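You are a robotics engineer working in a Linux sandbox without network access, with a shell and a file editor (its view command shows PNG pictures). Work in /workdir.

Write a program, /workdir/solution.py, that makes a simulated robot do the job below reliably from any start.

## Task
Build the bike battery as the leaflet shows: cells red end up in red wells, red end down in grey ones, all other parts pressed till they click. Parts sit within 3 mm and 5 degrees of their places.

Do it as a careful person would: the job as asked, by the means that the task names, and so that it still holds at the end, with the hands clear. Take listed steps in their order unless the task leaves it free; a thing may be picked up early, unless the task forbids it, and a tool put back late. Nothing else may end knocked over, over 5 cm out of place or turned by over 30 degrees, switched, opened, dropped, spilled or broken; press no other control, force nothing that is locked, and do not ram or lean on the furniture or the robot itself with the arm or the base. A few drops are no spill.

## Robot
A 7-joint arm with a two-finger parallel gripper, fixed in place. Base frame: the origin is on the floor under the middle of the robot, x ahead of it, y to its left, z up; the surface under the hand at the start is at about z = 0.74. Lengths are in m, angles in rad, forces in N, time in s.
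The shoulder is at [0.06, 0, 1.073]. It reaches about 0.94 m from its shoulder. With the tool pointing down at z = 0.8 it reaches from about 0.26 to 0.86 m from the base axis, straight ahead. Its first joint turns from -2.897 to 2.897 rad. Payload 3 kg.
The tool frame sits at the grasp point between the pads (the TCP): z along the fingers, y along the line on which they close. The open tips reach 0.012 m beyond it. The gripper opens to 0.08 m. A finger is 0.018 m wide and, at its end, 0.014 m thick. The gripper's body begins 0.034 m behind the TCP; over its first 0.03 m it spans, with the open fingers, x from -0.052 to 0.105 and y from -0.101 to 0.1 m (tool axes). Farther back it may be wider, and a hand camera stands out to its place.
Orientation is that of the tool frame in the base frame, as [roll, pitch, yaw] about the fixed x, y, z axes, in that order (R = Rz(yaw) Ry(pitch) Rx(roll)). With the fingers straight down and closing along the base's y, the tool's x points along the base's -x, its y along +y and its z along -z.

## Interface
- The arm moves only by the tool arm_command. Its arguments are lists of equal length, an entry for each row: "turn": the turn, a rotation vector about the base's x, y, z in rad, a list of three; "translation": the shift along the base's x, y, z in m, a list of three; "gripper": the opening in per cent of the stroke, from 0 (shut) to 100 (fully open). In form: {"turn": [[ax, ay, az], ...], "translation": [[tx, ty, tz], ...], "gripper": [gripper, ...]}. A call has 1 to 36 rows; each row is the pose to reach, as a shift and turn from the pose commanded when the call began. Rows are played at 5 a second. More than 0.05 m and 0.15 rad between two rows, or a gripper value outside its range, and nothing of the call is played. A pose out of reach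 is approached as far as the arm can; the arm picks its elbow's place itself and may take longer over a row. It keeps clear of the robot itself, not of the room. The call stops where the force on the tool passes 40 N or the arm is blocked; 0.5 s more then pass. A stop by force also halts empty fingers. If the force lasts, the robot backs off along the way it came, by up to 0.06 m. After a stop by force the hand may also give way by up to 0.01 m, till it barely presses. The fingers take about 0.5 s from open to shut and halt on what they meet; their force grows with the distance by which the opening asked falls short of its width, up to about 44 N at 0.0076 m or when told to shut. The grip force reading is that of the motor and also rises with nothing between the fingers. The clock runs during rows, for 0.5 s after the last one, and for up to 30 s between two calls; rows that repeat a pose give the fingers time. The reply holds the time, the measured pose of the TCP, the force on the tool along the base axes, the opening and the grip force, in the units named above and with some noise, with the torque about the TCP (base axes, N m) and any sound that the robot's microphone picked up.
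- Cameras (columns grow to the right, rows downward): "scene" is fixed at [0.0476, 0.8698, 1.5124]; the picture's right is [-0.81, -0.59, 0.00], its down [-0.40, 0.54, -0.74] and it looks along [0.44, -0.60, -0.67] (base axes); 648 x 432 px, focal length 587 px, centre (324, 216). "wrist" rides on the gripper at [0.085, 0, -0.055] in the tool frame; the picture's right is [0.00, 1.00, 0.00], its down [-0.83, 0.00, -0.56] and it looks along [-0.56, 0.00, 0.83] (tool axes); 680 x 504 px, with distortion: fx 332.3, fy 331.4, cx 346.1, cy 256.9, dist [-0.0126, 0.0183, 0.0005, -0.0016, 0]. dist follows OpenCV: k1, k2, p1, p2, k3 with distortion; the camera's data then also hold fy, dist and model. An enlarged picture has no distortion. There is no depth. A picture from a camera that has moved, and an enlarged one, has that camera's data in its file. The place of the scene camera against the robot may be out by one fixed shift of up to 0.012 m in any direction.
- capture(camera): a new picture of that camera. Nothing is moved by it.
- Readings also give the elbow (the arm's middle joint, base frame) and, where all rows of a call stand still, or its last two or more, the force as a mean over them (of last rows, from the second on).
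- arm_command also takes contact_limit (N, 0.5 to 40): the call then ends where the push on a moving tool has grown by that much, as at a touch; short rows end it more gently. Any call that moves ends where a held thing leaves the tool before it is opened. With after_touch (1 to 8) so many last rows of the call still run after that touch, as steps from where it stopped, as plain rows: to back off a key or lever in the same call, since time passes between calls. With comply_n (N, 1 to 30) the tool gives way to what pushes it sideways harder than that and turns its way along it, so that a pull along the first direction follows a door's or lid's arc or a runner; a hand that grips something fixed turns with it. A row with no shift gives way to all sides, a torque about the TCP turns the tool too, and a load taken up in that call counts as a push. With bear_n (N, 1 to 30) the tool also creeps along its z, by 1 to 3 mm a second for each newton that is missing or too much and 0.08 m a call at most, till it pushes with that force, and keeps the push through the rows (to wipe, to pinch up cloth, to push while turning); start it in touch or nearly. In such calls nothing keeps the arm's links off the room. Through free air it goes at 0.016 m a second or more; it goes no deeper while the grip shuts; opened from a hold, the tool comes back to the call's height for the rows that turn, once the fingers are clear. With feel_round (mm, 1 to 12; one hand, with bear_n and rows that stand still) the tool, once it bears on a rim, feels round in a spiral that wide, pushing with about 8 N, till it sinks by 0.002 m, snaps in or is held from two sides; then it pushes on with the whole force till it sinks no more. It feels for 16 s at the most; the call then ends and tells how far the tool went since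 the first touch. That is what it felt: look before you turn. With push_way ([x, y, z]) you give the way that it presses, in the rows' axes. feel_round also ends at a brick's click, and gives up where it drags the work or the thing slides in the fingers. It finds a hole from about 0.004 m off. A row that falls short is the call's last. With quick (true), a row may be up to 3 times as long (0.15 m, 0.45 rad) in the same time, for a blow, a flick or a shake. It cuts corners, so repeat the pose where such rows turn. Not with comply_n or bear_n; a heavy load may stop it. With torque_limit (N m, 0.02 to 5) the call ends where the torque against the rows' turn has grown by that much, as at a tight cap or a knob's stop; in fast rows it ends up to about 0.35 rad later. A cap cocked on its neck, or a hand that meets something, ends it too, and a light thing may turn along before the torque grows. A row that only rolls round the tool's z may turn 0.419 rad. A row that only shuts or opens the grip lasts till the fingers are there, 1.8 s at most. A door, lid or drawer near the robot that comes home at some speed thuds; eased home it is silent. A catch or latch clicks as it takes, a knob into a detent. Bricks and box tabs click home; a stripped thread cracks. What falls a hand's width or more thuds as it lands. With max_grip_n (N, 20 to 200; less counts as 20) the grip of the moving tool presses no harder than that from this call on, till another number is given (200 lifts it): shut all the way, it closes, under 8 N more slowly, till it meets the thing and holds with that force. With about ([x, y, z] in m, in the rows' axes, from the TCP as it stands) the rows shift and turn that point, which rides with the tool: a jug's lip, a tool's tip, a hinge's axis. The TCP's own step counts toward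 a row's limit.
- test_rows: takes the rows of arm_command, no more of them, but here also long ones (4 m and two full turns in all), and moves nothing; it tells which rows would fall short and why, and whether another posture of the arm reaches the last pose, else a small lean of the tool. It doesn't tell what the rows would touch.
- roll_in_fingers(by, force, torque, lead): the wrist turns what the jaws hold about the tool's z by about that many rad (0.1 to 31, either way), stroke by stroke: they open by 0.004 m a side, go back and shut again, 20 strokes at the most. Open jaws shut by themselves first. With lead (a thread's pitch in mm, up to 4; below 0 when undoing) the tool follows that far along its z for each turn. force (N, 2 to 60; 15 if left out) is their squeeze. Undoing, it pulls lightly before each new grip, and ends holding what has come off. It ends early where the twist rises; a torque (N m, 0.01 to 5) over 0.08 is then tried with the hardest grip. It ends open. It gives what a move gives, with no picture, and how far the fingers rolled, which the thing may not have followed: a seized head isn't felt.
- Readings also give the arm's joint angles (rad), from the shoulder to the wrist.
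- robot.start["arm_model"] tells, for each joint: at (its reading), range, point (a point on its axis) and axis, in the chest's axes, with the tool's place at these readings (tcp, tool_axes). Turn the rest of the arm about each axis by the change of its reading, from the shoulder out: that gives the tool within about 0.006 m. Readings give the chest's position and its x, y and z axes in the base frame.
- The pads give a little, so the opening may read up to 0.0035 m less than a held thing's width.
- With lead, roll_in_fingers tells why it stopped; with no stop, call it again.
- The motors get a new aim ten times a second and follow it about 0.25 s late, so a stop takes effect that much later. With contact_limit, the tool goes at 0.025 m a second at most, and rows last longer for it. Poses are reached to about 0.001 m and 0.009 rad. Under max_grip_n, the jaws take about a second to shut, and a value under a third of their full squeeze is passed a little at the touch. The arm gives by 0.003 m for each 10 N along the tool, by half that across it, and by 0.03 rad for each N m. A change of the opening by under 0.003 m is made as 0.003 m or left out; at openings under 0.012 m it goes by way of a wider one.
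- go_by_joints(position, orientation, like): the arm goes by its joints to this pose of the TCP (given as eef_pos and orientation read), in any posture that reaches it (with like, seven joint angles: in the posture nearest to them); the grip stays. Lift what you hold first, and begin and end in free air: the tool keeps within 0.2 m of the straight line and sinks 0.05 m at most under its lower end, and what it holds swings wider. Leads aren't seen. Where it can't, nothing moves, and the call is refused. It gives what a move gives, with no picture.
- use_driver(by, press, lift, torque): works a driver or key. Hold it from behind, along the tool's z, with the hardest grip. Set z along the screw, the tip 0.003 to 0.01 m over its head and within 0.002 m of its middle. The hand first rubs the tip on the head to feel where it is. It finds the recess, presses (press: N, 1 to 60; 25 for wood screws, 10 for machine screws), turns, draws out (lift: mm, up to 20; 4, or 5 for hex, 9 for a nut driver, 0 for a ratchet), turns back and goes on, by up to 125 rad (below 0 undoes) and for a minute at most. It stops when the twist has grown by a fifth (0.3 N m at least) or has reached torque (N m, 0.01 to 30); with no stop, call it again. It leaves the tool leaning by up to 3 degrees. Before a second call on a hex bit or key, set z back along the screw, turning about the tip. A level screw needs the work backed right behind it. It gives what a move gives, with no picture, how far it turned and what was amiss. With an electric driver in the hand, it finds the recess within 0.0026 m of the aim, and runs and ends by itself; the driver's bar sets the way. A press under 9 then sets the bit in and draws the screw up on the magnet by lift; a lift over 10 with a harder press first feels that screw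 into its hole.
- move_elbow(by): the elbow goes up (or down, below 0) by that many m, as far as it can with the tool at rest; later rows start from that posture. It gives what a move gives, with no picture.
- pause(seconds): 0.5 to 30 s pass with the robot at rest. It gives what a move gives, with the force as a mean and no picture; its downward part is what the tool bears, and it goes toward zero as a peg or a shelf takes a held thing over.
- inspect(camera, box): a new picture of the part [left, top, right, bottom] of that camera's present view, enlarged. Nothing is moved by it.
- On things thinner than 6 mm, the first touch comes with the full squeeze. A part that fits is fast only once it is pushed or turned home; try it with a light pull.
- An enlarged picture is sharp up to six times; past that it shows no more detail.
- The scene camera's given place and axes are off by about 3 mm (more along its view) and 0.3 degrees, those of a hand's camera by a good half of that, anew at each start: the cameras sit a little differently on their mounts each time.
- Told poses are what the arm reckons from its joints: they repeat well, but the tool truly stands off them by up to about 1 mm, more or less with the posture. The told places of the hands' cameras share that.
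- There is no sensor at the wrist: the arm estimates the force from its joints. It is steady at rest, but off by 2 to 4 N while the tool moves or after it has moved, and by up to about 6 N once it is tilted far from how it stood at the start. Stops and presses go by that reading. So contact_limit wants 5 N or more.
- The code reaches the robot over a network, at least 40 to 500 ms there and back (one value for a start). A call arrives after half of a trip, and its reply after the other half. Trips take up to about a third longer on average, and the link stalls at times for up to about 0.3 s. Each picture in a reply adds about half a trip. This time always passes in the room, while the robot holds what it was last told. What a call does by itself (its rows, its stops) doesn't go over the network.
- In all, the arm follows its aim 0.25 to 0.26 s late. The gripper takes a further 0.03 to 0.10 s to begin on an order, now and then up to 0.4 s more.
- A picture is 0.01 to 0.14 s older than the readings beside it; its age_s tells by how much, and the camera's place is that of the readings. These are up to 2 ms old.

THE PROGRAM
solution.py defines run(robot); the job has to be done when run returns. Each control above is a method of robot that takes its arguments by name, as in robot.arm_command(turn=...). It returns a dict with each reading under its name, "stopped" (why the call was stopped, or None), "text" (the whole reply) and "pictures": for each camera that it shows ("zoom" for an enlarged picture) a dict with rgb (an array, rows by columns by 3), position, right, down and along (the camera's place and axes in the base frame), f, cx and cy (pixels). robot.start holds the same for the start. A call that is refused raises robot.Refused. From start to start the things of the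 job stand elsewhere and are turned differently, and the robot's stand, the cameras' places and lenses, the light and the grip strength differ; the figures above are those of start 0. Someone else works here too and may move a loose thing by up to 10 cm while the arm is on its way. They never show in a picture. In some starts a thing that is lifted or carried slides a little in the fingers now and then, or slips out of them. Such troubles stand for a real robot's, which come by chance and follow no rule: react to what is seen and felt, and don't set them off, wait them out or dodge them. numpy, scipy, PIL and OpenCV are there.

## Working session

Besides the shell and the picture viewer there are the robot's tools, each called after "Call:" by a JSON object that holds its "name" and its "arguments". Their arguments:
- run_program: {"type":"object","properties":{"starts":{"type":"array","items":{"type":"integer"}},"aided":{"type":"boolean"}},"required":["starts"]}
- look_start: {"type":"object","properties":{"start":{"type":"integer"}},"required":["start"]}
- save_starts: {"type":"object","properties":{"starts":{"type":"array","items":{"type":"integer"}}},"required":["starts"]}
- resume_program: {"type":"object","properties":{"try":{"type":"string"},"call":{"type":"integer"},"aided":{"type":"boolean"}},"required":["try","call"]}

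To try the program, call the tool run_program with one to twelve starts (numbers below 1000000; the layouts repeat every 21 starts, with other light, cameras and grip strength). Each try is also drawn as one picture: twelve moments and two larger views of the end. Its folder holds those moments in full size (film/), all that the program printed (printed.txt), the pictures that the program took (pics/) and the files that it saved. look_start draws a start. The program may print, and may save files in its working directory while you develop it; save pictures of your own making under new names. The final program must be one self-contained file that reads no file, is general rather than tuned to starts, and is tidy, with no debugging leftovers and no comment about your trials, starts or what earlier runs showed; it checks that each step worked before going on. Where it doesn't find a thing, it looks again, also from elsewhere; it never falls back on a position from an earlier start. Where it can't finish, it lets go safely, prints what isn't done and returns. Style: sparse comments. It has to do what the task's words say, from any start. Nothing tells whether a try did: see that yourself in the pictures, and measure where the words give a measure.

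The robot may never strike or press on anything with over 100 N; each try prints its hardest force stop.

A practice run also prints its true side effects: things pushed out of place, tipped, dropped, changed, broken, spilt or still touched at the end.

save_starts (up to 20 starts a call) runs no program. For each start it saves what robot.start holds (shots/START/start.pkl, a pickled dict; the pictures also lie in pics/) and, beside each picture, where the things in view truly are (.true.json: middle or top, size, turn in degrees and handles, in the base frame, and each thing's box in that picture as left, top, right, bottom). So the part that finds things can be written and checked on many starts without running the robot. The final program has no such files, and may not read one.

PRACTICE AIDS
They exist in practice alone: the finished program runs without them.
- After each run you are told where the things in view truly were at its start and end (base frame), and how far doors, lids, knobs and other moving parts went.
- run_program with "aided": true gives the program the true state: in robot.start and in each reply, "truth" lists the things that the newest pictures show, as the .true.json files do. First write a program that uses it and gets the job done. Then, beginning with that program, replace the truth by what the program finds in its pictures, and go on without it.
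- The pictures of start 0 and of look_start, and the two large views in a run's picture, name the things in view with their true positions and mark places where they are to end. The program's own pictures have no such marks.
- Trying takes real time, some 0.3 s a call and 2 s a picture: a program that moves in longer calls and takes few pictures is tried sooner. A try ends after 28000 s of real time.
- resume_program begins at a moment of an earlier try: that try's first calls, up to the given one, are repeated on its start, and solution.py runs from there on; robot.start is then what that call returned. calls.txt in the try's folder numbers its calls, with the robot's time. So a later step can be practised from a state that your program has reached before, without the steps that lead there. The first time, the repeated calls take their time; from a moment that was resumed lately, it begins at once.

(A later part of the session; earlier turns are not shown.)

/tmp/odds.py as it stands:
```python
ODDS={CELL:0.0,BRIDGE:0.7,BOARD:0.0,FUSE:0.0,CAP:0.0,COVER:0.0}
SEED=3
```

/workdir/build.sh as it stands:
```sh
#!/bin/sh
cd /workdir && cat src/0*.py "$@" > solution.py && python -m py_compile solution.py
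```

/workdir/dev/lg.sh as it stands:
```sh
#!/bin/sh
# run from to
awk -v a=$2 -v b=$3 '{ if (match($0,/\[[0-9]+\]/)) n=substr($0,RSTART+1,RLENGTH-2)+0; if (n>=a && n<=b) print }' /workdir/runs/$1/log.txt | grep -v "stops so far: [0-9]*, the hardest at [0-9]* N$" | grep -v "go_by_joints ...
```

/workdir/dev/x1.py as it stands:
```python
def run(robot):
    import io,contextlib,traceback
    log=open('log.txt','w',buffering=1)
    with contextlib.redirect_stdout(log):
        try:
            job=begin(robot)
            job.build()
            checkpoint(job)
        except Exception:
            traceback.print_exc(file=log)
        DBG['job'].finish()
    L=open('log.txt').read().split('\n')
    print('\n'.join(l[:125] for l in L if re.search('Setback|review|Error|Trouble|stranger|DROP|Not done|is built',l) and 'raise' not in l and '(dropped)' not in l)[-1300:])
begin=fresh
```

View /workdir/v/a.png

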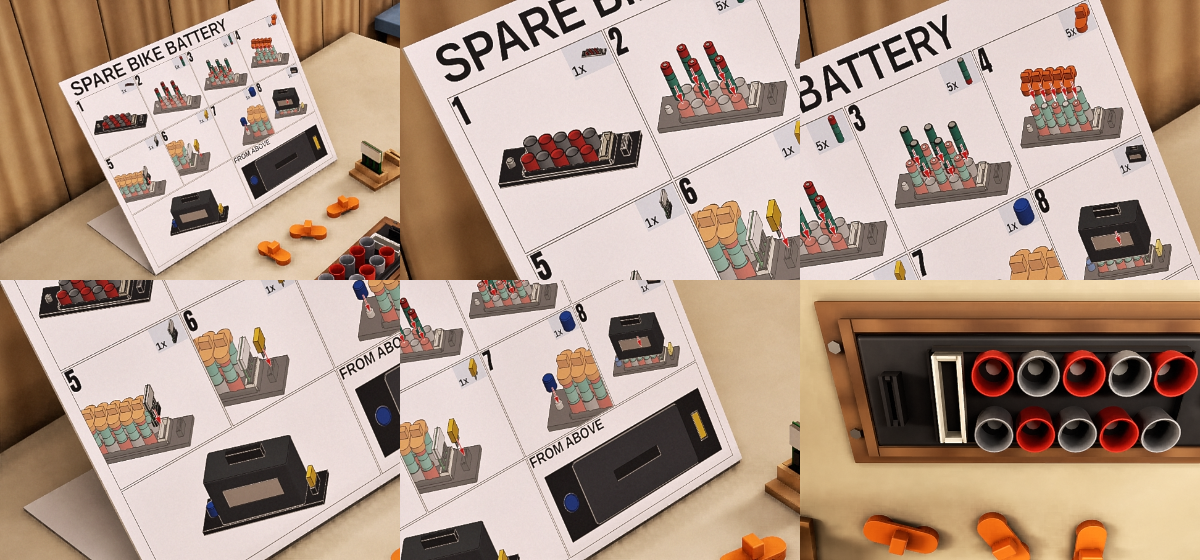

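Call:
{"name": "run_program", "arguments": {"starts": [61,63,64,66,67,68,69,70]}}

```text
start 61: the program ran to its end; ended at 855 s after 568 calls; force stops 0; side effects: none; picture: runs/038_start61/film.png
truly, at the start (base frame, m): battery cell middle [0.331, 0.406, 0.772], turned 43.0 degrees; battery cell middle [0.475, 0.607, 0.772], turned 52.0 degrees; battery cell middle [0.476, 0.478, 0.776], turned -16.0 degrees; battery cell middle [0.524, 0.478, 0.776], turned 21.0 degrees; battery cell middle [0.358, 0.317, 0.772], turned 54.0 degrees; battery cell middle [0.524, 0.43, 0.776], turned 95.0 degrees; battery cell middle [0.476, 0.382, 0.776], turned 132.0 degrees; battery cell middle [0.578, 0.345, 0.772], turned -77.0 degrees; battery cell middle [0.476, 0.334, 0.776], turned -154.0 degrees; battery cell middle [0.524, 0.334, 0.776], turned -117.0 degrees; cell bridge middle [0.47, -0.346, 0.751], turned -151.0 degrees; cell bridge middle [0.481, -0.124, 0.751], turned 161.0 degrees; cell bridge middle [0.681, -0.091, 0.751], turned -127.0 degrees; cell bridge middle [0.588, -0.133, 0.751], turned 50.0 degrees; cell bridge middle [0.394, -0.262, 0.751], turned 156.0 degrees; control board middle [0.693, 0.05, 0.776], turned -120.0 degrees
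truly, at the end (base frame, m): plug-in fuse middle [0.49, 0.027, 0.773], turned -90.0 degrees; battery hood middle [0.49, 0.13, 0.808], turned 90.0 degrees; battery base middle [0.49, 0.13, 0.762], turned -90.0 degrees; parts holder middle [0.677, 0.024, 0.751], turned -120.0 degrees; cell holder middle [0.5, 0.43, 0.752], turned -90.0 degrees; leaflet middle [0.854, 0.161, 0.873], turned -92.0 degrees
Setback: the fuse is not where it was.
  [485] review [0.74 0.86 0.65 0.58 0.91  nan 0.85  nan  nan 0.77 0.91 0.83 0.87  nan 0.96 0.49 0.88 0.89]
The battery is built.

start 63: the program ran to its end; ended at 970 s after 547 calls; force stops 0; side effects: none; picture: runs/038_start63/film.png
truly, at the start (base frame, m): battery cell middle [0.434, 0.573, 0.772], turned -21.0 degrees; battery cell middle [0.591, 0.678, 0.772], turned 74.0 degrees; battery cell middle [0.516, 0.519, 0.776], turned -13.0 degrees; battery cell middle [0.564, 0.521, 0.776], turned 24.0 degrees; battery cell middle [0.374, 0.441, 0.772], turned 147.0 degrees; battery cell middle [0.566, 0.473, 0.776], turned 98.0 degrees; battery cell middle [0.52, 0.423, 0.776], turned 135.0 degrees; battery cell middle [0.568, 0.425, 0.776], turned 172.0 degrees; battery cell middle [0.38, 0.275, 0.772], turned -13.0 degrees; battery cell middle [0.57, 0.377, 0.776], turned -114.0 degrees; cell bridge middle [0.686, 0.219, 0.751], turned -91.0 degrees; cell bridge middle [0.675, 0.146, 0.751], turned -58.0 degrees; cell bridge middle [0.481, -0.027, 0.751], turned -49.0 degrees; cell bridge middle [0.668, 0.059, 0.751], turned 161.0 degrees; cell bridge middle [0.632, -0.29, 0.751], turned -87.0 degrees; control board middle [0.683, -0.046, 0.776], turned -101.0 degrees
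truly, at the end (base frame, m): plug-in fuse middle [0.54, 0.078, 0.773], turned -90.0 degrees; battery hood middle [0.54, 0.181, 0.808], turned -90.0 degrees; battery base middle [0.54, 0.181, 0.762], turned -90.0 degrees; parts holder middle [0.677, -0.075, 0.751], turned -101.0 degrees; leaflet middle [0.878, 0.15, 0.873], turned -95.0 degrees; cell holder middle [0.542, 0.472, 0.752], turned -87.0 degrees
  [466] review [0.84 0.89 0.72 0.9  0.77  nan 0.96 0.96 0.96  nan 1.    nan  nan 1.   0.58 0.58 0.98 0.88]
Setback: the cover is not where it was.
The battery is built.

start 64: the program ran to its end; ended at 1370 s after 766 calls; force stops 0; side effects: none; picture: runs/038_start64/film.png
truly, at the start (base frame, m): battery cell middle [0.553, 0.599, 0.772], turned 93.0 degrees; battery cell middle [0.63, 0.611, 0.772], turned -87.0 degrees; battery cell middle [0.536, 0.471, 0.776], turned -17.0 degrees; battery cell middle [0.584, 0.47, 0.776], turned 20.0 degrees; battery cell middle [0.388, 0.344, 0.772], turned 96.0 degrees; battery cell middle [0.583, 0.422, 0.776], turned 94.0 degrees; battery cell middle [0.534, 0.375, 0.776], turned 131.0 degrees; battery cell middle [0.582, 0.374, 0.776], turned 168.0 degrees; battery cell middle [0.46, 0.17, 0.772], turned 175.0 degrees; battery cell middle [0.581, 0.326, 0.776], turned -118.0 degrees; cell bridge middle [0.72, 0.078, 0.751], turned 128.0 degrees; cell bridge middle [0.755, -0.134, 0.751], turned 165.0 degrees; cell bridge middle [0.415, 0.036, 0.751], turned -98.0 degrees; cell bridge middle [0.441, -0.196, 0.751], turned -176.0 degrees; cell bridge middle [0.475, -0.331, 0.751], turned 19.0 degrees; control board middle [0.582, -0.126, 0.776], turned -117.0 degrees
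truly, at the end (base frame, m): plug-in fuse middle [0.54, 0.027, 0.772], turned -91.0 degrees; battery hood middle [0.541, 0.13, 0.808], turned 90.0 degrees; battery base middle [0.541, 0.13, 0.762], turned -90.0 degrees; leaflet middle [0.868, 0.126, 0.873], turned -91.0 degrees; parts holder middle [0.568, -0.152, 0.751], turned -117.0 degrees; cell holder middle [0.559, 0.423, 0.752], turned -91.0 degrees
Setback: the cell slipped out of the fingers.
Setback: the cell slipped out of the fingers.
Setback: the arm was stopped on its way (stopped in row 11: the held thing left the tool; the commanded pose is now the measu
Setback: the arm was stopped on its way (stopped in row 7: the held thing left the tool; the commanded pose is now the measur
Setback: the bridge is not where it was.
Setback: the bridge slipped out of the fingers.
  [696] review [0.87 0.91 0.84 0.85 0.79 0.98  nan 1.   0.96  nan  nan 1.    nan 1.   0.68 0.71 0.98 0.89]
The battery is built.

start 66: the program ran to its end; ended at 781 s after 550 calls; force stops 1, the hardest at 40 N; side effects: none; picture: runs/038_start66/film.png
truly, at the start (base frame, m): battery cell middle [0.444, 0.502, 0.772], turned -29.0 degrees; battery cell middle [0.558, 0.621, 0.772], turned 89.0 degrees; battery cell middle [0.564, 0.49, 0.776], turned -12.0 degrees; battery cell middle [0.612, 0.493, 0.776], turned 25.0 degrees; battery cell middle [0.482, 0.39, 0.772], turned 35.0 degrees; battery cell middle [0.615, 0.445, 0.776], turned 99.0 degrees; battery cell middle [0.571, 0.394, 0.776], turned 136.0 degrees; battery cell middle [0.789, 0.401, 0.772], turned -151.0 degrees; battery cell middle [0.447, 0.159, 0.772], turned -86.0 degrees; battery cell middle [0.622, 0.35, 0.776], turned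 -113.0 degrees; cell bridge middle [0.716, 0.097, 0.751], turned -164.0 degrees; cell bridge middle [0.692, -0.229, 0.751], turned 17.0 degrees; cell bridge middle [0.695, -0.32, 0.751], turned 21.0 degrees; cell bridge middle [0.76, -0.219, 0.751], turned 140.0 degrees; cell bridge middle [0.54, -0.172, 0.751], turned 107.0 degrees; control board middle [0.691, -0.046, 0.776], turned -66.0 degrees
truly, at the end (base frame, m): plug-in fuse middle [0.591, 0.027, 0.772], turned -90.0 degrees; battery hood middle [0.59, 0.13, 0.808], turned -90.0 degrees; battery base middle [0.59, 0.13, 0.762], turned -90.0 degrees; parts holder middle [0.704, -0.074, 0.751], turned -65.0 degrees; leaflet middle [0.929, 0.067, 0.873], turned -94.0 degrees; cell holder middle [0.591, 0.444, 0.752], turned -86.0 degrees
  [519] review [0.9  0.9  0.87 0.93 0.92 1.    nan  nan 1.   0.96 1.    nan  nan 1.   0.82 0.9  0.99 0.95]
The battery is built.

start 67: the program ran to its end; ended at 1081 s after 646 calls; force stops 0; side effects: none; picture: runs/038_start67/film.png
truly, at the start (base frame, m): battery cell middle [0.439, 0.616, 0.772], turned -25.0 degrees; battery cell middle [0.692, 0.632, 0.772], turned 51.0 degrees; battery cell middle [0.439, 0.511, 0.776], turned -48.0 degrees; battery cell middle [0.48, 0.485, 0.776], turned -11.0 degrees; battery cell middle [0.414, 0.47, 0.776], turned 26.0 degrees; battery cell middle [0.454, 0.444, 0.776], turned 63.0 degrees; battery cell middle [0.388, 0.43, 0.776], turned 100.0 degrees; battery cell middle [0.428, 0.404, 0.776], turned 137.0 degrees; battery cell middle [0.367, 0.242, 0.772], turned 119.0 degrees; battery cell middle [0.403, 0.363, 0.776], turned -149.0 degrees; cell bridge middle [0.371, -0.276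, 0.751], turned 140.0 degrees; cell bridge middle [0.361, 0.077, 0.751], turned 119.0 degrees; cell bridge middle [0.45, -0.112, 0.751], turned 130.0 degrees; cell bridge middle [0.676, -0.242, 0.751], turned 21.0 degrees; cell bridge middle [0.403, -0.014, 0.751], turned 98.0 degrees; control board middle [0.592, -0.025, 0.776], turned -54.0 degrees
truly, at the end (base frame, m): plug-in fuse middle [0.489, 0.077, 0.773], turned -91.0 degrees; battery hood middle [0.489, 0.18, 0.808], turned 90.0 degrees; battery base middle [0.489, 0.18, 0.762], turned -90.0 degrees; parts holder middle [0.61, -0.049, 0.751], turned -54.0 degrees; cell holder middle [0.434, 0.457, 0.752], turned -122.0 degrees; leaflet middle [0.85, 0.167, 0.873], turned -96.0 degrees
Setback: the arm was stopped on its way (stopped in row 11: the held thing left the tool; the commanded pose is now the measu
Setback: the bridge is not where it was.
Setback: the arm was stopped on its way (stopped in row 12: the held thing left the tool; the commanded pose is now the measu
  [595] review [0.89 0.91 0.81 0.84 0.8  0.97 1.    nan  nan  nan  nan 1.   1.   0.38 1.   0.65 0.97 0.89]
The battery is built.

start 68: the program ran to its end; ended at 986 s after 529 calls; force stops 0; side effects: none; picture: runs/038_start68/film.png
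truly, at the start (base frame, m): battery cell middle [0.446, 0.547, 0.772], turned 69.0 degrees; battery cell middle [0.635, 0.474, 0.772], turned -84.0 degrees; battery cell middle [0.526, 0.428, 0.776], turned -16.0 degrees; battery cell middle [0.574, 0.428, 0.776], turned 21.0 degrees; battery cell middle [0.404, 0.311, 0.772], turned -70.0 degrees; battery cell middle [0.574, 0.38, 0.776], turned 95.0 degrees; battery cell middle [0.526, 0.332, 0.776], turned 132.0 degrees; battery cell middle [0.574, 0.332, 0.776], turned 169.0 degrees; battery cell middle [0.665, 0.139, 0.772], turned 41.0 degrees; battery cell middle [0.574, 0.284, 0.776], turned -117.0 degrees; cell bridge middle [0.439, -0.167, 0.751], turned 137.0 degrees; cell bridge middle [0.633, 0.015, 0.751], turned -101.0 degrees; cell bridge middle [0.405, 0.035, 0.751], turned 60.0 degrees; cell bridge middle [0.453, -0.367, 0.751], turned 153.0 degrees; cell bridge middle [0.604, -0.348, 0.751], turned 3.0 degrees; control board middle [0.664, -0.088, 0.776], turned -83.0 degrees
truly, at the end (base frame, m): plug-in fuse middle [0.54, -0.022, 0.773], turned -90.0 degrees; battery hood middle [0.54, 0.081, 0.808], turned 90.0 degrees; battery base middle [0.54, 0.081, 0.762], turned -90.0 degrees; parts holder middle [0.668, -0.118, 0.751], turned -83.0 degrees; cell holder middle [0.55, 0.38, 0.752], turned -90.0 degrees; leaflet middle [0.875, -0.056, 0.873], turned -76.0 degrees
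  [457] review [0.83 0.86 0.82 0.81 0.88 0.89 1.    nan  nan 1.    nan 1.   0.96  nan 0.41 0.78 0.96 0.87]
The battery is built.

start 69: the program ran to its end; ended at 935 s after 630 calls; force stops 0; side effects: none; picture: runs/038_start69/film.png
truly, at the start (base frame, m): battery cell middle [0.219, 0.691, 0.772], turned -112.0 degrees; battery cell middle [0.389, 0.709, 0.772], turned 59.0 degrees; battery cell middle [0.273, 0.564, 0.776], turned 25.0 degrees; battery cell middle [0.309, 0.595, 0.776], turned 62.0 degrees; battery cell middle [0.235, 0.397, 0.772], turned 51.0 degrees; battery cell middle [0.34, 0.559, 0.776], turned 136.0 degrees; battery cell middle [0.336, 0.492, 0.776], turned 173.0 degrees; battery cell middle [0.372, 0.523, 0.776], turned -150.0 degrees; battery cell middle [0.405, 0.274, 0.772], turned 10.0 degrees; battery cell middle [0.404, 0.487, 0.776], turned -76.0 degrees; cell bridge middle [0.879, 0.096, 0.751], turned -134.0 degrees; cell bridge middle [0.691, 0.404, 0.751], turned 94.0 degrees; cell bridge middle [0.73, -0.094, 0.751], turned -10.0 degrees; cell bridge middle [0.819, -0.008, 0.751], turned 50.0 degrees; cell bridge middle [0.786, 0.294, 0.751], turned 153.0 degrees; control board middle [0.686, 0.164, 0.776], turned -33.0 degrees
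truly, at the end (base frame, m): plug-in fuse middle [0.611, 0.224, 0.772], turned -44.0 degrees; socket cap middle [0.465, 0.369, 0.763], turned -36.0 degrees; battery hood middle [0.538, 0.297, 0.808], turned -45.0 degrees; battery base middle [0.538, 0.297, 0.762], turned -45.0 degrees; parts holder middle [0.711, 0.148, 0.751], turned -33.0 degrees; leaflet middle [0.767, 0.576, 0.873], turned -46.0 degrees; cell holder middle [0.322, 0.543, 0.752], turned -49.0 degrees
Setback: the socket cap is not where it was.
  [556] review [0.88 0.88 0.86 0.85 0.83  nan 0.88  nan 0.79 0.93  nan 0.8  1.    nan 1.   0.42 0.91 0.95]
The battery is built.

start 70: the program ran to its end; ended at 723 s after 541 calls; force stops 0; side effects: none; picture: runs/038_start70/film.png
truly, at the start (base frame, m): battery cell middle [0.499, 0.689, 0.772], turned 45.0 degrees; battery cell middle [0.547, 0.633, 0.772], turned 175.0 degrees; battery cell middle [0.572, 0.519, 0.776], turned -17.0 degrees; battery cell middle [0.62, 0.518, 0.776], turned 20.0 degrees; battery cell middle [0.521, 0.494, 0.772], turned -2.0 degrees; battery cell middle [0.619, 0.47, 0.776], turned 94.0 degrees; battery cell middle [0.57, 0.423, 0.776], turned 131.0 degrees; battery cell middle [0.618, 0.422, 0.776], turned 168.0 degrees; battery cell middle [0.513, 0.151, 0.772], turned 129.0 degrees; battery cell middle [0.617, 0.374, 0.776], turned -118.0 degrees; cell bridge middle [0.459, -0.004, 0.751], turned -17.0 degrees; cell bridge middle [0.767, 0.166, 0.751], turned 86.0 degrees; cell bridge middle [0.625, -0.17, 0.751], turned 10.0 degrees; cell bridge middle [0.794, -0.054, 0.751], turned -152.0 degrees; cell bridge middle [0.469, -0.272, 0.751], turned -87.0 degrees; control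 board middle [0.587, -0.009, 0.776], turned -92.0 degrees
truly, at the end (base frame, m): plug-in fuse middle [0.59, 0.077, 0.772], turned -90.0 degrees; socket cap middle [0.59, 0.283, 0.763], turned 128.0 degrees; battery hood middle [0.59, 0.18, 0.808], turned -90.0 degrees; battery base middle [0.59, 0.18, 0.762], turned -90.0 degrees; parts holder middle [0.586, -0.039, 0.751], turned -92.0 degrees; cell holder middle [0.595, 0.471, 0.752], turned -91.0 degrees; leaflet middle [0.961, 0.252, 0.873], turned -82.0 degrees
  [501] review [0.92 0.93 0.95 0.9  0.84 0.95  nan  nan  nan 1.    nan 0.94 0.61 0.9  0.98 0.58 0.99 0.89]
The battery is built.
```

```bash
cd /workdir && for s in 61 63 64 66 67 68 69 70; do echo $s snaps $(grep -c "heard: snap" runs/038_start$s/log.txt) ways $(grep -c "way (" runs/038_start$s/log.txt) shifted $(grep -c "shifted" runs/038_start$s/log.txt); done; grep -n -B14 -A8 "force on the tool passed\|passed 40" runs/038_start66/log.txt | cut -c1-200 | head -60
```

```text
61 snaps 9 ways 0 shifted 0
63 snaps 9 ways 0 shifted 0
64 snaps 9 ways 7 shifted 0
66 snaps 9 ways 0 shifted 0
67 snaps 9 ways 4 shifted 0
68 snaps 9 ways 0 shifted 0
69 snaps 9 ways 0 shifted 0
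70 snaps 9 ways 0 shifted 0
102-  [196] audit [ 0.23  1.28  0.48 -0.34  0.55 -0.  ] share 0.96 right 1.00 wrong 0.30
103-[196] t=319 PLAN a cell, red end down 1.2 w18 t0o8>t0o3 home=True from [-18.64 251.95  36.5 ]
104-    [198] go_by_joints {} at [-18.39 253.5  136.4 ] F [0.4 0.8 0.9] w 34.4 | 
105-    [199] go_by_joints {} at [-18.69 252.3  136.1 ] F [-1.1  0.7  0.7] w 34.4 | 
106-    [200] go_by_joints {} at [-18.69 252.2  135.9 ] F [-1.2  0.7  0.6] w 34.4 | 
107-  [201] wide cell moved [-0.07  0.12 -0.    0.    0.    0.  ] share 0.82 like 0.90
108-  [203] close cell moved [-0.07  0.13  0.04  0.    0.    0.  ] share 0.97 like 0.98
109-  [205] down [-0.41 -0.5  -0.03  0.1   0.1  -0.19]
110-  [208] grip 18.2 43.5
111-  [210] hand moved [ 0.21 -0.05 -0.16 -0.19  0.28 -0.  ] share 0.85 like 0.91
112-  [212] hand moved [ 0.22 -0.14 -0.19 -0.11  0.3  -0.  ] share 0.81 like 0.92
113-  [213] case [ 0.02  0.25 -0.02  0.    0.    0.01] share 0.79
114-    [217] arm_command {'contact_limit': 7} at [-18.38 -25.1   71.9 ] F [-0.4  1.   1.3] w 18.2 | stopped in row 12: touch row's line, as far along as the tool got
115-  [217] touch [ 0.69  0.28  0.84 -0.24 -0.3  -0.06] [-0.4  1.   1.3]
116:    [218] arm_command {} at [-18.58 -25.2   71.8 ] F [ 0.   0.4 -0.2] w 28.1 | stops so far: 1, the hardest at 40 N stopped in row 1: the force on the tool passed its limit at 40 N (the readings a
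117-    [219] arm_command {} at [-18.78 -24.9  117.2 ] F [0.3 0.2 0.5] w 24.1 | stops so far: 1, the hardest at 40 N
118-  [220] audit [ 0.4   0.8   0.44 -0.29  0.5   0.  ] share 0.91 right 0.78 wrong 0.00
119-[220] t=348 PLAN a cell, red end down 1.2 w18 t0o8>t0o3 home=True from [ 26.02 303.33  36.5 ]
120-    [221] arm_command {} at [ 26.  303.2 136.7] F [-0.7  1.3  1.2] w 34.0 | stops so far: 1, the hardest at 40 N
121-  [222] wide cell moved [-0.11  0.06  0.01  0.    0.    0.  ] share 0.76 like 0.92
122-    [223] arm_command {} at [ 26.4 303.9 109.2] F [-1.1 -0.2  1.2] w 34.0 | stops so far: 1, the hardest at 40 N
123-  [224] close cell moved [-0.81 -1.61 -0.11  0.    0.    0.  ] share 0.74 like 0.97
124-    [225] arm_command {} at [ 25.6 301.6  91.1] F [0.3 1.1 0.8] w 34.0 | stops so far: 1, the hardest at 40 N
```

```bash
cd /workdir && grep -h "seated" runs/03[78]_start*/log.txt | python -c "
import sys,re,numpy as np
A=np.array([[float(x) for x in re.findall(r'-?\d+\.\d*',l.split('seated')[1])[:6]] for l in sys.stdin])
print(len(A)); print(np.abs(A).max(0)); print(np.percentile(np.abs(A),95,axis=0))"; grep -h "audit" runs/03[78]_start*/log.txt | python -c "
import sys,re,numpy as np
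A=np.array([[float(x) for x in re.findall(r'-?\d+\.\d*',l.split('audit')[1])] for l in sys.stdin])
print(len(A)); print(np.abs(A).max(0)); print(A.min(0))"; grep -n "stops so far" runs/038_start66/log.txt | head -2 | cut -c1-330
```

```text
126
[1.65 2.22 3.74 1.57 1.53 1.28]
[0.655  0.8775 1.395  0.4975 0.43   0.5975]
140
[1.23 1.77 0.6  0.75 0.83 0.   0.96 1.   0.65]
[-0.95 -1.15  0.13 -0.75 -0.74  0.    0.45  0.64  0.  ]
116:    [218] arm_command {} at [-18.58 -25.2   71.8 ] F [ 0.   0.4 -0.2] w 28.1 | stops so far: 1, the hardest at 40 N stopped in row 1: the force on the tool passed its limit at 40 N (the readings are from after the stop); the commanded pose is now the measured one
117:    [219] arm_command {} at [-18.78 -24.9  117.2 ] F [0.3 0.2 0.5] w 24.1 | stops so far: 1, the hardest at 40 N
```

```bash
cd /workdir && grep -H "seated" runs/03[78]_start*/log.txt | python -c "
import sys,re,numpy as np
for l in sys.stdin:
    a=np.array([float(x) for x in re.findall(r'-?\d+\.\d*',l.split('seated')[1])[:6]])
    if np.abs(a[:3]).max()>1.5: print(l.strip()[:150])"; ./dev/lg.sh 038_start64 0 800 200 | grep -B3 -A2 "way (" | cut -c1-200 | head -60
```

```text
runs/037_start59/log.txt:  [497] seated [-0.61  1.94  0.37  0.47 -0.26 -0.48] [-1.7  1.8  4.7]
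runs/037_start60/log.txt:  [571] seated [-1.65  0.87  0.3  -0.14 -0.18 -0.86] [2.6 4.4 4.4]
runs/037_start60/log.txt:  [674] seated [-0.54  0.08  3.74  0.49 -0.23 -0.24] [3.6 1.1 1.5]
runs/038_start67/log.txt:  [368] seated [-0.02  0.14  1.67  0.08 -0.34  0.14] [-0.6  2.6  0.7]
runs/038_start68/log.txt:  [424] seated [ 0.3   0.56  1.53  0.11  0.06 -0.1 ] [ 0.2  1.1 -1.8]
runs/038_start69/log.txt:  [549] seated [ 0.86 -2.22  1.8   0.93 -0.72  0.1 ] [-0.3  2.8  0.7]
runs/038_start70/log.txt:  [526] seated [-0.19  0.34  3.11  0.24  0.01  0.15] [0.7 0.6 0.9]
  [375] grip 11.1 40.4
  [377] hand moved [-0.29  0.07 -0.06  0.   -0.02 -0.02] share 0.97 like 0.76
    [378] {} at [ 87.67 -63.38 140.08] F [ 0.  -0.2 -0.4] w 0.0 | heard: thud stopped in row 11: the held thing left the tool; the commanded pose is now the measured one
  [378] way (0, np.False_, False)
Setback: the arm was stopped on its way (stopped in row 11: the held thing left the tool; the commanded pose is now the measured one).
[399] t=638 PLAN a bridge 0.0 w12 t0o8>t0o8 home=True from [ -98.6  -337.48    0.  ]
  [405] wide bridge moved [-0.01 -0.02 -0.02  0.    0.    0.02] share 1.00 like 1.00
--
  [410] grip 10.9 39.7
  [412] hand moved [-0.23  0.09 -0.09  0.01  0.02 -0.03] share 1.00 like 1.00
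    [413] {} at [ -38.35 -241.9   139.48] F [-0.3 -1.2 -0.9] w 0.0 | heard: thud stopped in row 7: the held thing left the tool; the commanded pose is now the measured one
  [413] way (0, np.False_, False)
Setback: the arm was stopped on its way (stopped in row 7: the held thing left the tool; the commanded pose is now the measured one).
[431] t=717 PLAN a bridge 0.6 w12 t15o8>t15o8 home=True from [ -76.91 -296.91    0.  ]
  [437] wide bridge moved [ 0.3  -0.15 -0.    0.    0.   -0.05] share 0.99 like 0.97
--
  [702] down [-0.11 -0.35 -0.12 -0.    0.11 -0.26]
  [703] grip 2.9 40.1
  [705] hand moved [-0.1   0.1   0.74  0.11  0.05  0.18] share 0.93 like 0.88
  [707] way (0, np.True_, False)
  [712] way (2, True, True)
  [713] hand moved [-0.12  0.12  0.77  0.12 -0.2   0.17] share 0.97 like 0.87
    [715] {'contact_limit': 5} at [121.01 153.6   36.28] F [1.  0.8 0.2] w 2.9 | stopped in row 8: touch
--
  [723] down [ 0.6   0.73 -0.05 -0.12  0.01 -0.13]
  [726] grip 69.9 39.9
  [728] hand moved [ 0.05  0.34  0.02  0.11 -0.01 -0.18] share 0.99 like 1.00
  [730] way (0, np.True_, False)
  [733] hand moved [-0.12  0.48  0.22  0.07  0.   -0.21] share 0.99 like 1.00
    [735] {'contact_limit': 5} at [168.06 237.47 103.58] F [-1.2 -1.5 -0.4] w 69.9 | stopped in row 8: touch
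```

```bash
cd /workdir && ./dev/lg.sh 037_start60 655 680 170; ./dev/lg.sh 038_start70 508 530 170; ./dev/lg.sh 038_start69 530 552 170
```

```text
  [657] grip 11.5 40.0
  [659] search 0.71 0.72 [-1.17  0.44  3.   -0.1  -0.64  0.01]
  [659] hand moved [-1.07 -0.21  0.69  0.05 -0.59  0.1 ] share 0.71 like 0.99
  [661] search 0.66 0.65 [-1.07 -0.07  2.49  0.01 -0.33 -0.05]
  [661] hand moved [-1.08  0.73  0.33 -0.16 -0.53 -0.19] share 0.66 like 0.99
  [662] case [0.04 0.   0.02 0.   0.   0.  ] share 0.90
    [666] {'contact_limit': 7} at [  0.68 -11.93 122.04] F [ 1.3 -0.1  0.5] w 11.5 | stopped in row 29: touch
  [666] touch [0.16 0.58 5.04 0.26 0.12 0.05] [ 1.3 -0.1  0.5]
  [667] press [ 0.1  0.  -0.2] [ 0.13 -0.65  3.96] 0
  [668] press [ 0.  -0.3 -0.4] [-1.12  1.15  7.89] 0
  [669] press [ 0.4 -0.1 -0.4] [-3.45  0.33 12.98] 0
  [670] press [ 0.3  0.  -0.5] [-1.34 -0.02 17.18] 0
  [671] press [ 0.5 -0.1 -0.5] [-2.13  0.2  21.21] 0
  [672] press [ 0.4  0.  -0.6] [-1.08  0.13 24.8 ] 0
    [673] {} at [  0.38 -12.03 120.74] F [-0.5 -2.2 28.2] w 11.5 | heard: snap
  [673] press [-0.3 -0.1 -1.3] [-0.56 -2.2  28.16] 1
  [674] seated [-0.54  0.08  3.74  0.49 -0.23 -0.24] [3.6 1.1 1.5]
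The battery is built.
  [509] close cover moved [-0.17  0.22  0.58  0.    0.    0.04] share 0.94 like 1.00
  [511] down [-0.17  0.05  0.03  0.03  0.31  0.03]
  [514] grip 11.7 41.5
  [516] search 0.54 0.81 [ 0.71  0.37 -0.   -0.08 -0.09 -0.08]
  [516] hand moved [0. 0. 0. 0. 0. 0.] share 0.81 like 1.00
  [518] search 0.42 0.73 [-1.23  0.06 -0.27 -0.01 -0.9  -0.07]
  [518] hand moved [0. 0. 0. 0. 0. 0.] share 0.73 like 1.00
  [519] case [ 0.26  0.   -0.01  0.    0.    0.02] share 1.00
    [523] {'contact_limit': 7} at [  0.7  -10.54 120.26] F [-1.5  0.7  1.5] w 11.7 | stopped in row 30: touch
  [523] touch [0.61 0.54 3.41 0.13 0.24 0.21] [-1.5  0.7  1.5]
  [524] press [-0.3 -0.2 -0.7] [-1.19  0.59  4.19] 0
  [525] press [ 0.   0.1 -0.9] [-2.26 -0.12  8.77] 0
  [526] seated [-0.19  0.34  3.11  0.24  0.01  0.15] [0.7 0.6 0.9]
  [531] grip 15.2 21.1
  [533] search 0.63 0.77 [-3.53  0.07  1.97 -0.01  0.51 -0.  ]
  [533] hand moved [-0.57 -0.37 -0.2   0.05 -0.15  0.01] share 0.63 like 0.95
  [537] hand moved [-0.12  0.03 -0.15 -0.   -0.03 -0.  ] share 0.92 like 0.64
  [538] case [-0.36  0.32  0.02  0.    0.    0.  ] share 0.87
    [542] {'contact_limit': 7} at [ 0.33 92.31 39.17] F [-0.9  0.1 -3. ] w 18.9 | stopped in row 5: touch
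  [542] touch [ 0.66 -0.22  8.7  -0.13  0.18  0.04] [-0.9  0.1 -3. ]
    [543] {'bear_n': 10, 'feel_round': 4, 'push_way': [0, 0, -1]} at [-1.01 91.11 33.77] F [-0.3  0.9  0.3] w 18.9 | the tool went since the first touch: [0.0, -0.0019, 0
    [544] {'contact_limit': 7} at [-0.8  91.04 33.87] F [ 0.   1.6 -1.6] w 18.9 | stopped in row 3: touch
  [544] felt [ 0.76 -1.92  3.4   0.74 -0.54  0.05] [ 0.   1.6 -1.6]
  [545] press [ 0.3  0.4 -0.2] [-0.16  1.06  2.46] 0
  [546] press [ 0.3  0.2 -0.5] [-0.59  1.14  6.85] 0
  [547] press [ 0.3  0.4 -0.7] [-0.25 -0.63 13.58] 0
    [548] {} at [-0.8  90.76 32.17] F [-1.  -0.5 16.3] w 18.9 | heard: snap
  [548] press [ 0.2 -0.2 -1.7] [-0.91 -0.54 16.31] 1
  [549] seated [ 0.86 -2.22  1.8   0.93 -0.72  0.1 ] [-0.3  2.8  0.7]
```

```bash
cd /workdir && ./dev/lg.sh 038_start70 526 560 170; ./dev/lg.sh 038_start64 704 713 220; sed -n 706,714p runs/038_start64/calls.txt | cut -c1-200
```

```text
  [526] seated [-0.19  0.34  3.11  0.24  0.01  0.15] [0.7 0.6 0.9]
    [532] {'contact_limit': 7} at [  0.1  -11.54 134.76] F [-1.6 -0.1  0.3] w 0.0 | stopped in row 10: touch
  [533] press [0.1 0.  0. ] [-2.25 -0.35  3.85] 0
  [534] press [ 0.2 -0.2 -0.1] [-2.12  0.26  7.21] 0
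  [535] press [ 0.1 -0.1 -0.2] [-1.86 -0.84 11.06] 0
  [536] press [ 0.4  0.1 -0.3] [-3.87 -1.36 17.62] 0
    [537] {} at [  0.1  -11.44 133.56] F [-2.7  0.6 19.7] w 0.0 | heard: snap
  [537] press [ 0.   0.1 -1.2] [-2.8   0.47 19.85] 1
The battery is built.
  [705] hand moved [-0.1   0.1   0.74  0.11  0.05  0.18] share 0.93 like 0.88
  [707] way (0, np.True_, False)
  [712] way (2, True, True)
  [713] hand moved [-0.12  0.12  0.77  0.12 -0.2   0.17] share 0.97 like 0.87
706 1270.5 s go_by_joints
707 1275.6 s arm_command
708 1280.1 s arm_command
709 1281.4 s go_by_joints
710 1282.9 s go_by_joints
711 1283.9 s go_by_joints
712 1284.1 s inspect
713 1285.8 s arm_command
714 1288.1 s arm_command
```

```bash
cd /workdir && printf 'ODDS={CELL:0.12,BRIDGE:0.2,BOARD:0.4,FUSE:0.4,CAP:0.4,COVER:0.4}\nSEED=11\n' > /tmp/odds.py && ./build.sh dev/x_dbg.py dev/x1.py dev/x5.py /tmp/odds.py
```

```text
(no output)
```

Call:
{"name": "run_program", "arguments": {"starts": [71,72,73,74,75,76]}}

```text
start 71: the program ran to its end; ended at 1125 s after 684 calls; force stops 0; side effects: none; picture: runs/039_start71/film.png
truly, at the start (base frame, m): battery cell middle [0.052, 0.754, 0.772], turned -114.0 degrees; battery cell middle [0.175, 0.71, 0.776], turned 29.0 degrees; battery cell middle [0.209, 0.744, 0.776], turned 66.0 degrees; battery cell middle [0.115, 0.632, 0.772], turned -101.0 degrees; battery cell middle [0.243, 0.71, 0.776], turned 140.0 degrees; battery cell middle [0.243, 0.642, 0.776], turned 177.0 degrees; battery cell middle [0.277, 0.676, 0.776], turned -146.0 degrees; battery cell middle [0.278, 0.492, 0.749], turned 139.0 degrees; battery cell middle [0.311, 0.642, 0.776], turned -72.0 degrees; cell bridge middle [0.279, 0.436, 0.751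], turned 107.0 degrees; cell bridge middle [0.617, 0.26, 0.751], turned -121.0 degrees; cell bridge middle [0.55, 0.193, 0.751], turned -163.0 degrees; cell bridge middle [0.579, 0.337, 0.751], turned 99.0 degrees; cell bridge middle [0.695, 0.23, 0.751], turned 149.0 degrees; control board middle [0.647, 0.404, 0.776], turned -40.0 degrees; plug-in fuse middle [0.431, 0.299, 0.744], turned -141.0 degrees
truly, at the end (base frame, m): plug-in fuse middle [0.504, 0.401, 0.772], turned -45.0 degrees; battery hood middle [0.431, 0.474, 0.808], turned 135.0 degrees; battery base middle [0.431, 0.474, 0.762], turned -45.0 degrees; parts holder middle [0.667, 0.386, 0.751], turned -40.0 degrees; cell holder middle [0.227, 0.693, 0.752], turned -45.0 degrees; leaflet middle [0.758, 0.646, 0.873], turned -56.0 degrees
DROP cell [-24. 169. 166.]
DROP found cell [-72. 208.   9.] tilt 90 level True 0.81
Setback: the arm was stopped on its way (stopped in row 1: the arm was blocked (arm near the robot's body); the commanded pos
  [612] review [0.69 0.73 0.61 0.81 0.87 0.85  nan 0.93 0.94  nan 1.    nan  nan 1.   0.75 0.64 0.99 0.9 ]
DROP cover [  55. -291.  225.]
DROP found cover [  55. -363.   53.] tilt 0 level True 0.80
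The battery is built.

start 72: the program ran to its end; ended at 1311 s after 645 calls; force stops 0; side effects: none; picture: runs/039_start72/film.png
truly, at the start (base frame, m): battery cell middle [0.045, 0.524, 0.772], turned 30.0 degrees; battery cell middle [0.194, 0.76, 0.772], turned 146.0 degrees; battery cell middle [0.093, 0.63, 0.776], turned 30.0 degrees; battery cell middle [0.126, 0.665, 0.776], turned 67.0 degrees; battery cell middle [0.127, 0.597, 0.776], turned 104.0 degrees; battery cell middle [0.161, 0.632, 0.776], turned 141.0 degrees; battery cell middle [0.162, 0.564, 0.776], turned 178.0 degrees; battery cell middle [0.195, 0.599, 0.776], turned -145.0 degrees; battery cell middle [0.236, 0.409, 0.772], turned 73.0 degrees; battery cell middle [0.23, 0.565, 0.776], turned -71.0 degrees; cell bridge middle [0.571, 0.018, 0.751], turned 127.0 degrees; cell bridge middle [0.335, 0.265, 0.751], turned -109.0 degrees; cell bridge middle [0.547, 0.448, 0.751], turned 137.0 degrees; cell bridge middle [0.573, 0.144, 0.751], turned -24.0 degrees; cell bridge middle [0.669, 0.264, 0.751], turned 178.0 degrees; control board middle [0.587, 0.402, 0.776], turned -44.0 degrees
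truly, at the end (base frame, m): battery cell middle [0.302, 0.435, 0.786], turned 136.0 degrees; battery cell middle [0.32, 0.416, 0.786], turned -8.0 degrees; battery cell middle [0.328, 0.462, 0.786], turned 29.0 degrees; battery cell middle [0.339, 0.398, 0.786], turned 78.0 degrees; battery cell middle [0.356, 0.38, 0.786], turned -175.0 degrees; battery cell middle [0.375, 0.361, 0.786], turned 41.0 degrees; battery cell middle [0.402, 0.388, 0.786], turned 113.0 degrees; cell bridge middle [0.334, 0.43, 0.825], turned 135.0 degrees; cell bridge middle [0.389, 0.374, 0.825], turned 135.0 degrees; cell bridge middle [0.37, 0.393, 0.825], turned 135.0 degrees; cell bridge middle [0.352, 0.411, 0.825], turned -45.0 degrees; cell bridge middle [0.461, 0.608, 0.751], turned -43.0 degrees; control board middle [0.587, 0.402, 0.776], turned -44.0 degrees; plug-in fuse middle [0.51, 0.492, 0.744], turned -180.0 degrees; socket cap middle [0.741, 0.233, 0.749], turned 153.0 degrees; battery hood middle [0.375, 0.554, 0.776], turned 142.0 degrees
DROP bridge [ 104. -164.  141.]
DROP found bridge [  80. -156.   12.] tilt 180 level True 0.76
DROP bridge [  6. -11. 139.]
DROP found bridge [ 12. -75.  41.] tilt 13 level False 0.70
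Setback: the bridge was not gripped.
Setback: the bridge was not gripped.
DROP found bridge [  80. -152.   12.] tilt 180 level True 0.75
Setback: the fingers did not get to the bridge.
Setback: the bridge was not gripped.
Setback: the fingers did not get to the bridge.
Setback: the bridge was not gripped.
DROP count 22
Setback: the cover was not gripped.
<run_path>.Trouble: a bridge could not be put in its place
Not done: a bridge; the control board; the fuse; the socket cap; the cover.

start 73: the program ran to its end; ended at 1625 s after 920 calls; force stops 0; side effects: none; picture: runs/039_start73/film.png
truly, at the start (base frame, m): battery cell middle [-0.005, 0.626, 0.772], turned -168.0 degrees; battery cell middle [0.156, 0.835, 0.772], turned -151.0 degrees; battery cell middle [0.072, 0.699, 0.776], turned 28.0 degrees; battery cell middle [0.107, 0.732, 0.776], turned 65.0 degrees; battery cell middle [0.106, 0.664, 0.776], turned 102.0 degrees; battery cell middle [0.14, 0.697, 0.776], turned 139.0 degrees; battery cell middle [0.139, 0.63, 0.776], turned 176.0 degrees; battery cell middle [0.174, 0.663, 0.776], turned -147.0 degrees; battery cell middle [0.233, 0.409, 0.772], turned 130.0 degrees; battery cell middle [0.207, 0.628, 0.776], turned -73.0 degrees; cell bridge middle [0.716, 0.284, 0.751], turned 179.0 degrees; cell bridge middle [0.422, 0.599, 0.751], turned -12.0 degrees; cell bridge middle [0.461, 0.212, 0.751], turned -173.0 degrees; cell bridge middle [0.686, 0.199, 0.751], turned 49.0 degrees; cell bridge middle [0.366, 0.299, 0.751], turned 110.0 degrees; control board middle [0.556, 0.525, 0.776], turned -42.0 degrees
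truly, at the end (base frame, m): plug-in fuse middle [0.434, 0.401, 0.773], turned -46.0 degrees; socket cap middle [0.288, 0.547, 0.763], turned -150.0 degrees; battery hood middle [0.361, 0.474, 0.808], turned -45.0 degrees; battery base middle [0.361, 0.474, 0.762], turned -45.0 degrees; parts holder middle [0.578, 0.504, 0.751], turned -42.0 degrees; cell holder middle [0.121, 0.68, 0.752], turned -47.0 degrees; leaflet middle [0.59, 0.771, 0.873], turned -57.0 degrees
Setback: the arm was stopped on its way (the held thing left the tool; the commanded pose is now the measured one).
DROP found cell [-100.   74.    9.] tilt 90 level True 0.81
Setback: the cell slipped out of the fingers.
DROP cell [-86. 159. 192.]
DROP found cell [-17. 165.   9.] tilt 90 level True 0.79
DROP cell [105. 225. 169.]
DROP found cell [124. 208.  81.] tilt 90 level False 0.64
Setback: the cell slipped out of the fingers.
DROP bridge [ 50. -45. 140.]
DROP found bridge [ 111. -102.   12.] tilt 0 level True 0.75
Setback: the fuse slipped out of the fingers.
DROP found fuse [ 115. -256.    4.] tilt 90 level True 0.91
  [761] review [0.78 0.88 0.66 0.56 0.63 0.96  nan 0.77  nan 0.84 1.   0.85  nan 1.    nan 0.77 0.96 0.97]
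DROP cover [140. 191. 185.]
DROP found cover [ 55. 164.  44.] tilt 90 level False 0.56
Setback: the cover slipped out of the fingers.
DROP found cover [ 118. -342.   36.] tilt 90 level True 0.88
Setback: the arm was stopped on its way (stopped in row 15: the held thing left the tool; the commanded pose is now the measu
DROP found cover [  35. -369.   53.] tilt 0 level True 0.67
The battery is built.

start 74: the program ran to its end; ended at 1900 s after 973 calls; force stops 3, the hardest at 46 N; side effects: none; picture: runs/039_start74/film.png
truly, at the start (base frame, m): battery cell middle [0.505, 0.689, 0.772], turned 124.0 degrees; battery cell middle [0.706, 0.612, 0.772], turned -77.0 degrees; battery cell middle [0.576, 0.578, 0.776], turned -16.0 degrees; battery cell middle [0.624, 0.578, 0.776], turned 21.0 degrees; battery cell middle [0.526, 0.481, 0.772], turned -35.0 degrees; battery cell middle [0.624, 0.53, 0.776], turned 95.0 degrees; battery cell middle [0.576, 0.482, 0.776], turned 132.0 degrees; battery cell middle [0.781, 0.46, 0.772], turned -172.0 degrees; battery cell middle [0.49, 0.378, 0.772], turned 147.0 degrees; battery cell middle [0.624, 0.434, 0.776], turned -117.0 degrees; cell bridge middle [0.686, -0.121, 0.751], turned 98.0 degrees; cell bridge middle [0.48, 0.248, 0.751], turned 133.0 degrees; cell bridge middle [0.713, 0.141, 0.751], turned 0.0 degrees; cell bridge middle [0.592, -0.045, 0.751], turned -164.0 degrees; cell bridge middle [0.826, -0.119, 0.751], turned -135.0 degrees; control board middle [0.727, 0.043, 0.776], turned -82.0 degrees
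truly, at the end (base frame, m): plug-in fuse middle [0.59, 0.127, 0.773], turned -89.0 degrees; socket cap middle [0.59, 0.333, 0.763], turned -18.0 degrees; battery hood middle [0.59, 0.23, 0.808], turned 90.0 degrees; battery base middle [0.59, 0.23, 0.762], turned -90.0 degrees; parts holder middle [0.731, 0.016, 0.751], turned -83.0 degrees; cell holder middle [0.6, 0.53, 0.752], turned -90.0 degrees; leaflet middle [0.957, 0.312, 0.873], turned -89.0 degrees
DROP cell [-12. 200. 161.]
DROP found cell [-21. 208.  57.] tilt 0 level True 0.52
DROP cell [-14.  95. 143.]
DROP found cell [ -4. 177.  33.] tilt 90 level True 0.77
Setback: the bridge is not where it was.
DROP found bridge [141. -52.  12.] tilt 0 level True 0.93
DROP bridge [  1.  52. 140.]
DROP found bridge [88. 58. 12.] tilt 180 level True 0.83
DROP cover [ 175. -313.  122.]
DROP found cover [ 145. -323.   36.] tilt 90 level True 0.67
DROP control board [ -0. -79.  98.]
DROP found control board [ -3. -79.  56.] tilt 0 level True 0.40
Setback: the control board was not gripped.
Setback: the control board was not gripped.
Setback: the control board was not gripped.
  [922] review [0.91 0.8  0.76 0.87 0.69  nan 0.95  nan 1.   0.97  nan 1.    nan 0.68 1.   0.47 0.96 0.97]
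The battery is built.

start 75: the program ran to its end; ended at 1658 s after 873 calls; force stops 0; side effects: none; picture: runs/039_start75/film.png
truly, at the start (base frame, m): battery cell middle [0.454, 0.485, 0.772], turned 81.0 degrees; battery cell middle [0.662, 0.484, 0.772], turned -68.0 degrees; battery cell middle [0.528, 0.376, 0.776], turned -13.0 degrees; battery cell middle [0.576, 0.379, 0.776], turned 24.0 degrees; battery cell middle [0.431, 0.233, 0.772], turned -139.0 degrees; battery cell middle [0.579, 0.331, 0.776], turned 98.0 degrees; battery cell middle [0.533, 0.28, 0.776], turned 135.0 degrees; battery cell middle [0.581, 0.283, 0.776], turned 172.0 degrees; battery cell middle [0.401, 0.086, 0.772], turned 73.0 degrees; battery cell middle [0.584, 0.235, 0.776], turned -114.0 degrees; cell bridge middle [0.44, -0.277, 0.751], turned 74.0 degrees; cell bridge middle [0.699, 0.083, 0.751], turned -46.0 degrees; cell bridge middle [0.416, 0.012, 0.751], turned -131.0 degrees; cell bridge middle [0.653, -0.301, 0.751], turned -101.0 degrees; cell bridge middle [0.439, -0.38, 0.751], turned 134.0 degrees; control board middle [0.632, -0.151, 0.776], turned -80.0 degrees
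truly, at the end (base frame, m): plug-in fuse middle [0.54, -0.073, 0.772], turned -90.0 degrees; socket cap middle [0.54, 0.133, 0.763], turned 166.0 degrees; battery hood middle [0.54, 0.03, 0.808], turned 90.0 degrees; battery base middle [0.54, 0.03, 0.762], turned -90.0 degrees; parts holder middle [0.637, -0.181, 0.751], turned -80.0 degrees; cell holder middle [0.555, 0.329, 0.752], turned -87.0 degrees; leaflet middle [0.903, -0.025, 0.873], turned -90.0 degrees
Setback: the arm was stopped on its way (stopped in row 6: the held thing left the tool; the commanded pose is now the measur
DROP found cell [168. 415.   9.] tilt 90 level True 0.74
DROP cell [181. 352. 131.]
DROP found cell [148. 335.   9.] tilt 90 level True 0.79
DROP cell [  1. 197. 173.]
DROP found cell [ -0. 210.  57.] tilt 180 level True 0.49
DROP bridge [ -5. -52. 139.]
DROP found bridge [-108.  -54.   12.] tilt 180 level True 0.89
Setback: the arm was stopped on its way (stopped in row 20: the held thing left the tool; the commanded pose is now the measu
DROP found bridge [82. -5. 12.] tilt 0 level True 0.92
DROP bridge [ 61. -85. 141.]
DROP found bridge [87. 17. 12.] tilt 90 level True 0.64
Setback: the arm was stopped on its way (stopped in row 7: the held thing left the tool; the commanded pose is now the measur
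DROP found bridge [  15. -345.   12.] tilt 0 level True 0.96
  [804] review [0.8  0.88 0.7  0.66 0.65 0.93 0.93  nan  nan 0.96  nan  nan 0.68 1.   1.   0.75 0.99 0.93]
The battery is built.

start 76: the program ran to its end; ended at 1047 s after 623 calls; force stops 0; side effects: none; picture: runs/039_start76/film.png
truly, at the start (base frame, m): battery cell middle [0.669, -0.483, 0.772], turned -15.0 degrees; battery cell middle [0.474, -0.758, 0.772], turned 146.0 degrees; battery cell middle [0.528, -0.526, 0.776], turned -106.0 degrees; battery cell middle [0.528, -0.574, 0.776], turned -69.0 degrees; battery cell middle [0.385, -0.455, 0.772], turned -110.0 degrees; battery cell middle [0.48, -0.574, 0.776], turned 5.0 degrees; battery cell middle [0.432, -0.526, 0.776], turned 42.0 degrees; battery cell middle [0.432, -0.574, 0.776], turned 79.0 degrees; battery cell middle [0.209, -0.397, 0.772], turned -169.0 degrees; battery cell middle [0.384, -0.574, 0.776], turned 153.0 degrees; cell bridge middle [-0.249, -0.586, 0.751], turned 73.0 degrees; cell bridge middle [0.13, -0.667, 0.751], turned -50.0 degrees; cell bridge middle [-0.011, -0.46, 0.751], turned 87.0 degrees; cell bridge middle [-0.194, -0.528, 0.751], turned 79.0 degrees; cell bridge middle [-0.278, -0.42, 0.751], turned -166.0 degrees; control board middle [-0.017, -0.653, 0.776], turned -178.0 degrees
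truly, at the end (base frame, m): battery cell middle [0.243, -0.52, 0.786], turned 85.0 degrees; battery cell middle [0.217, -0.558, 0.786], turned -22.0 degrees; battery cell middle [0.217, -0.52, 0.786], turned -74.0 degrees; battery cell middle [0.243, -0.558, 0.786], turned 147.0 degrees; battery cell middle [0.165, -0.558, 0.786], turned 43.0 degrees; battery cell middle [0.191, -0.558, 0.786], turned 11.0 degrees; battery cell middle [0.165, -0.52, 0.786], turned 17.0 degrees; battery cell middle [0.191, -0.52, 0.786], turned -145.0 degrees; battery cell middle [0.139, -0.521, 0.786], turned 35.0 degrees; battery cell middle [0.139, -0.558, 0.786], turned -168.0 degrees; cell bridge middle [0.217, -0.539, 0.825], turned -180.0 degrees; cell bridge middle [0.165, -0.539, 0.825], turned 180.0 degrees; cell bridge middle [0.139, -0.539, 0.825], turned 0.0 degrees; cell bridge middle [0.191, -0.539, 0.825], turned 180.0 degrees; cell bridge middle [0.243, -0.539, 0.825], turned -180.0 degrees; control board middle [0.112, -0.537, 0.786], turned 180.0 degrees
DROP bridge [ 87. -58. 140.]
DROP found bridge [244.   3.  12.] tilt 0 level True 0.95
DROP control board [  1. -79. 115.]
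DROP found control board [ 10. -84.  52.] tilt 150 level False 0.21
Setback: the fingers did not get to the control board.
DROP found control board [ 24. -82.  64.] tilt 94 level False 0.21
Setback: the control board was not gripped.
DROP found control board [ 34. -82.  42.] tilt 0 level True 0.21
Setback: the control board was not gripped.
DROP found control board [ 33. -40.  73.] tilt 10 level False 0.26
Setback: the control board was not gripped.
DROP found control board [35. 52. 42.] tilt 0 level True 0.22
Setback: the control board was not gripped.
DROP found control board [ 35. -83.  42.] tilt 0 level True 0.21
Setback: the control board was not gripped.
<run_path>.Trouble: the control board could not be put in its place
Not done: the control board; the fuse; the socket cap; the cover.
```

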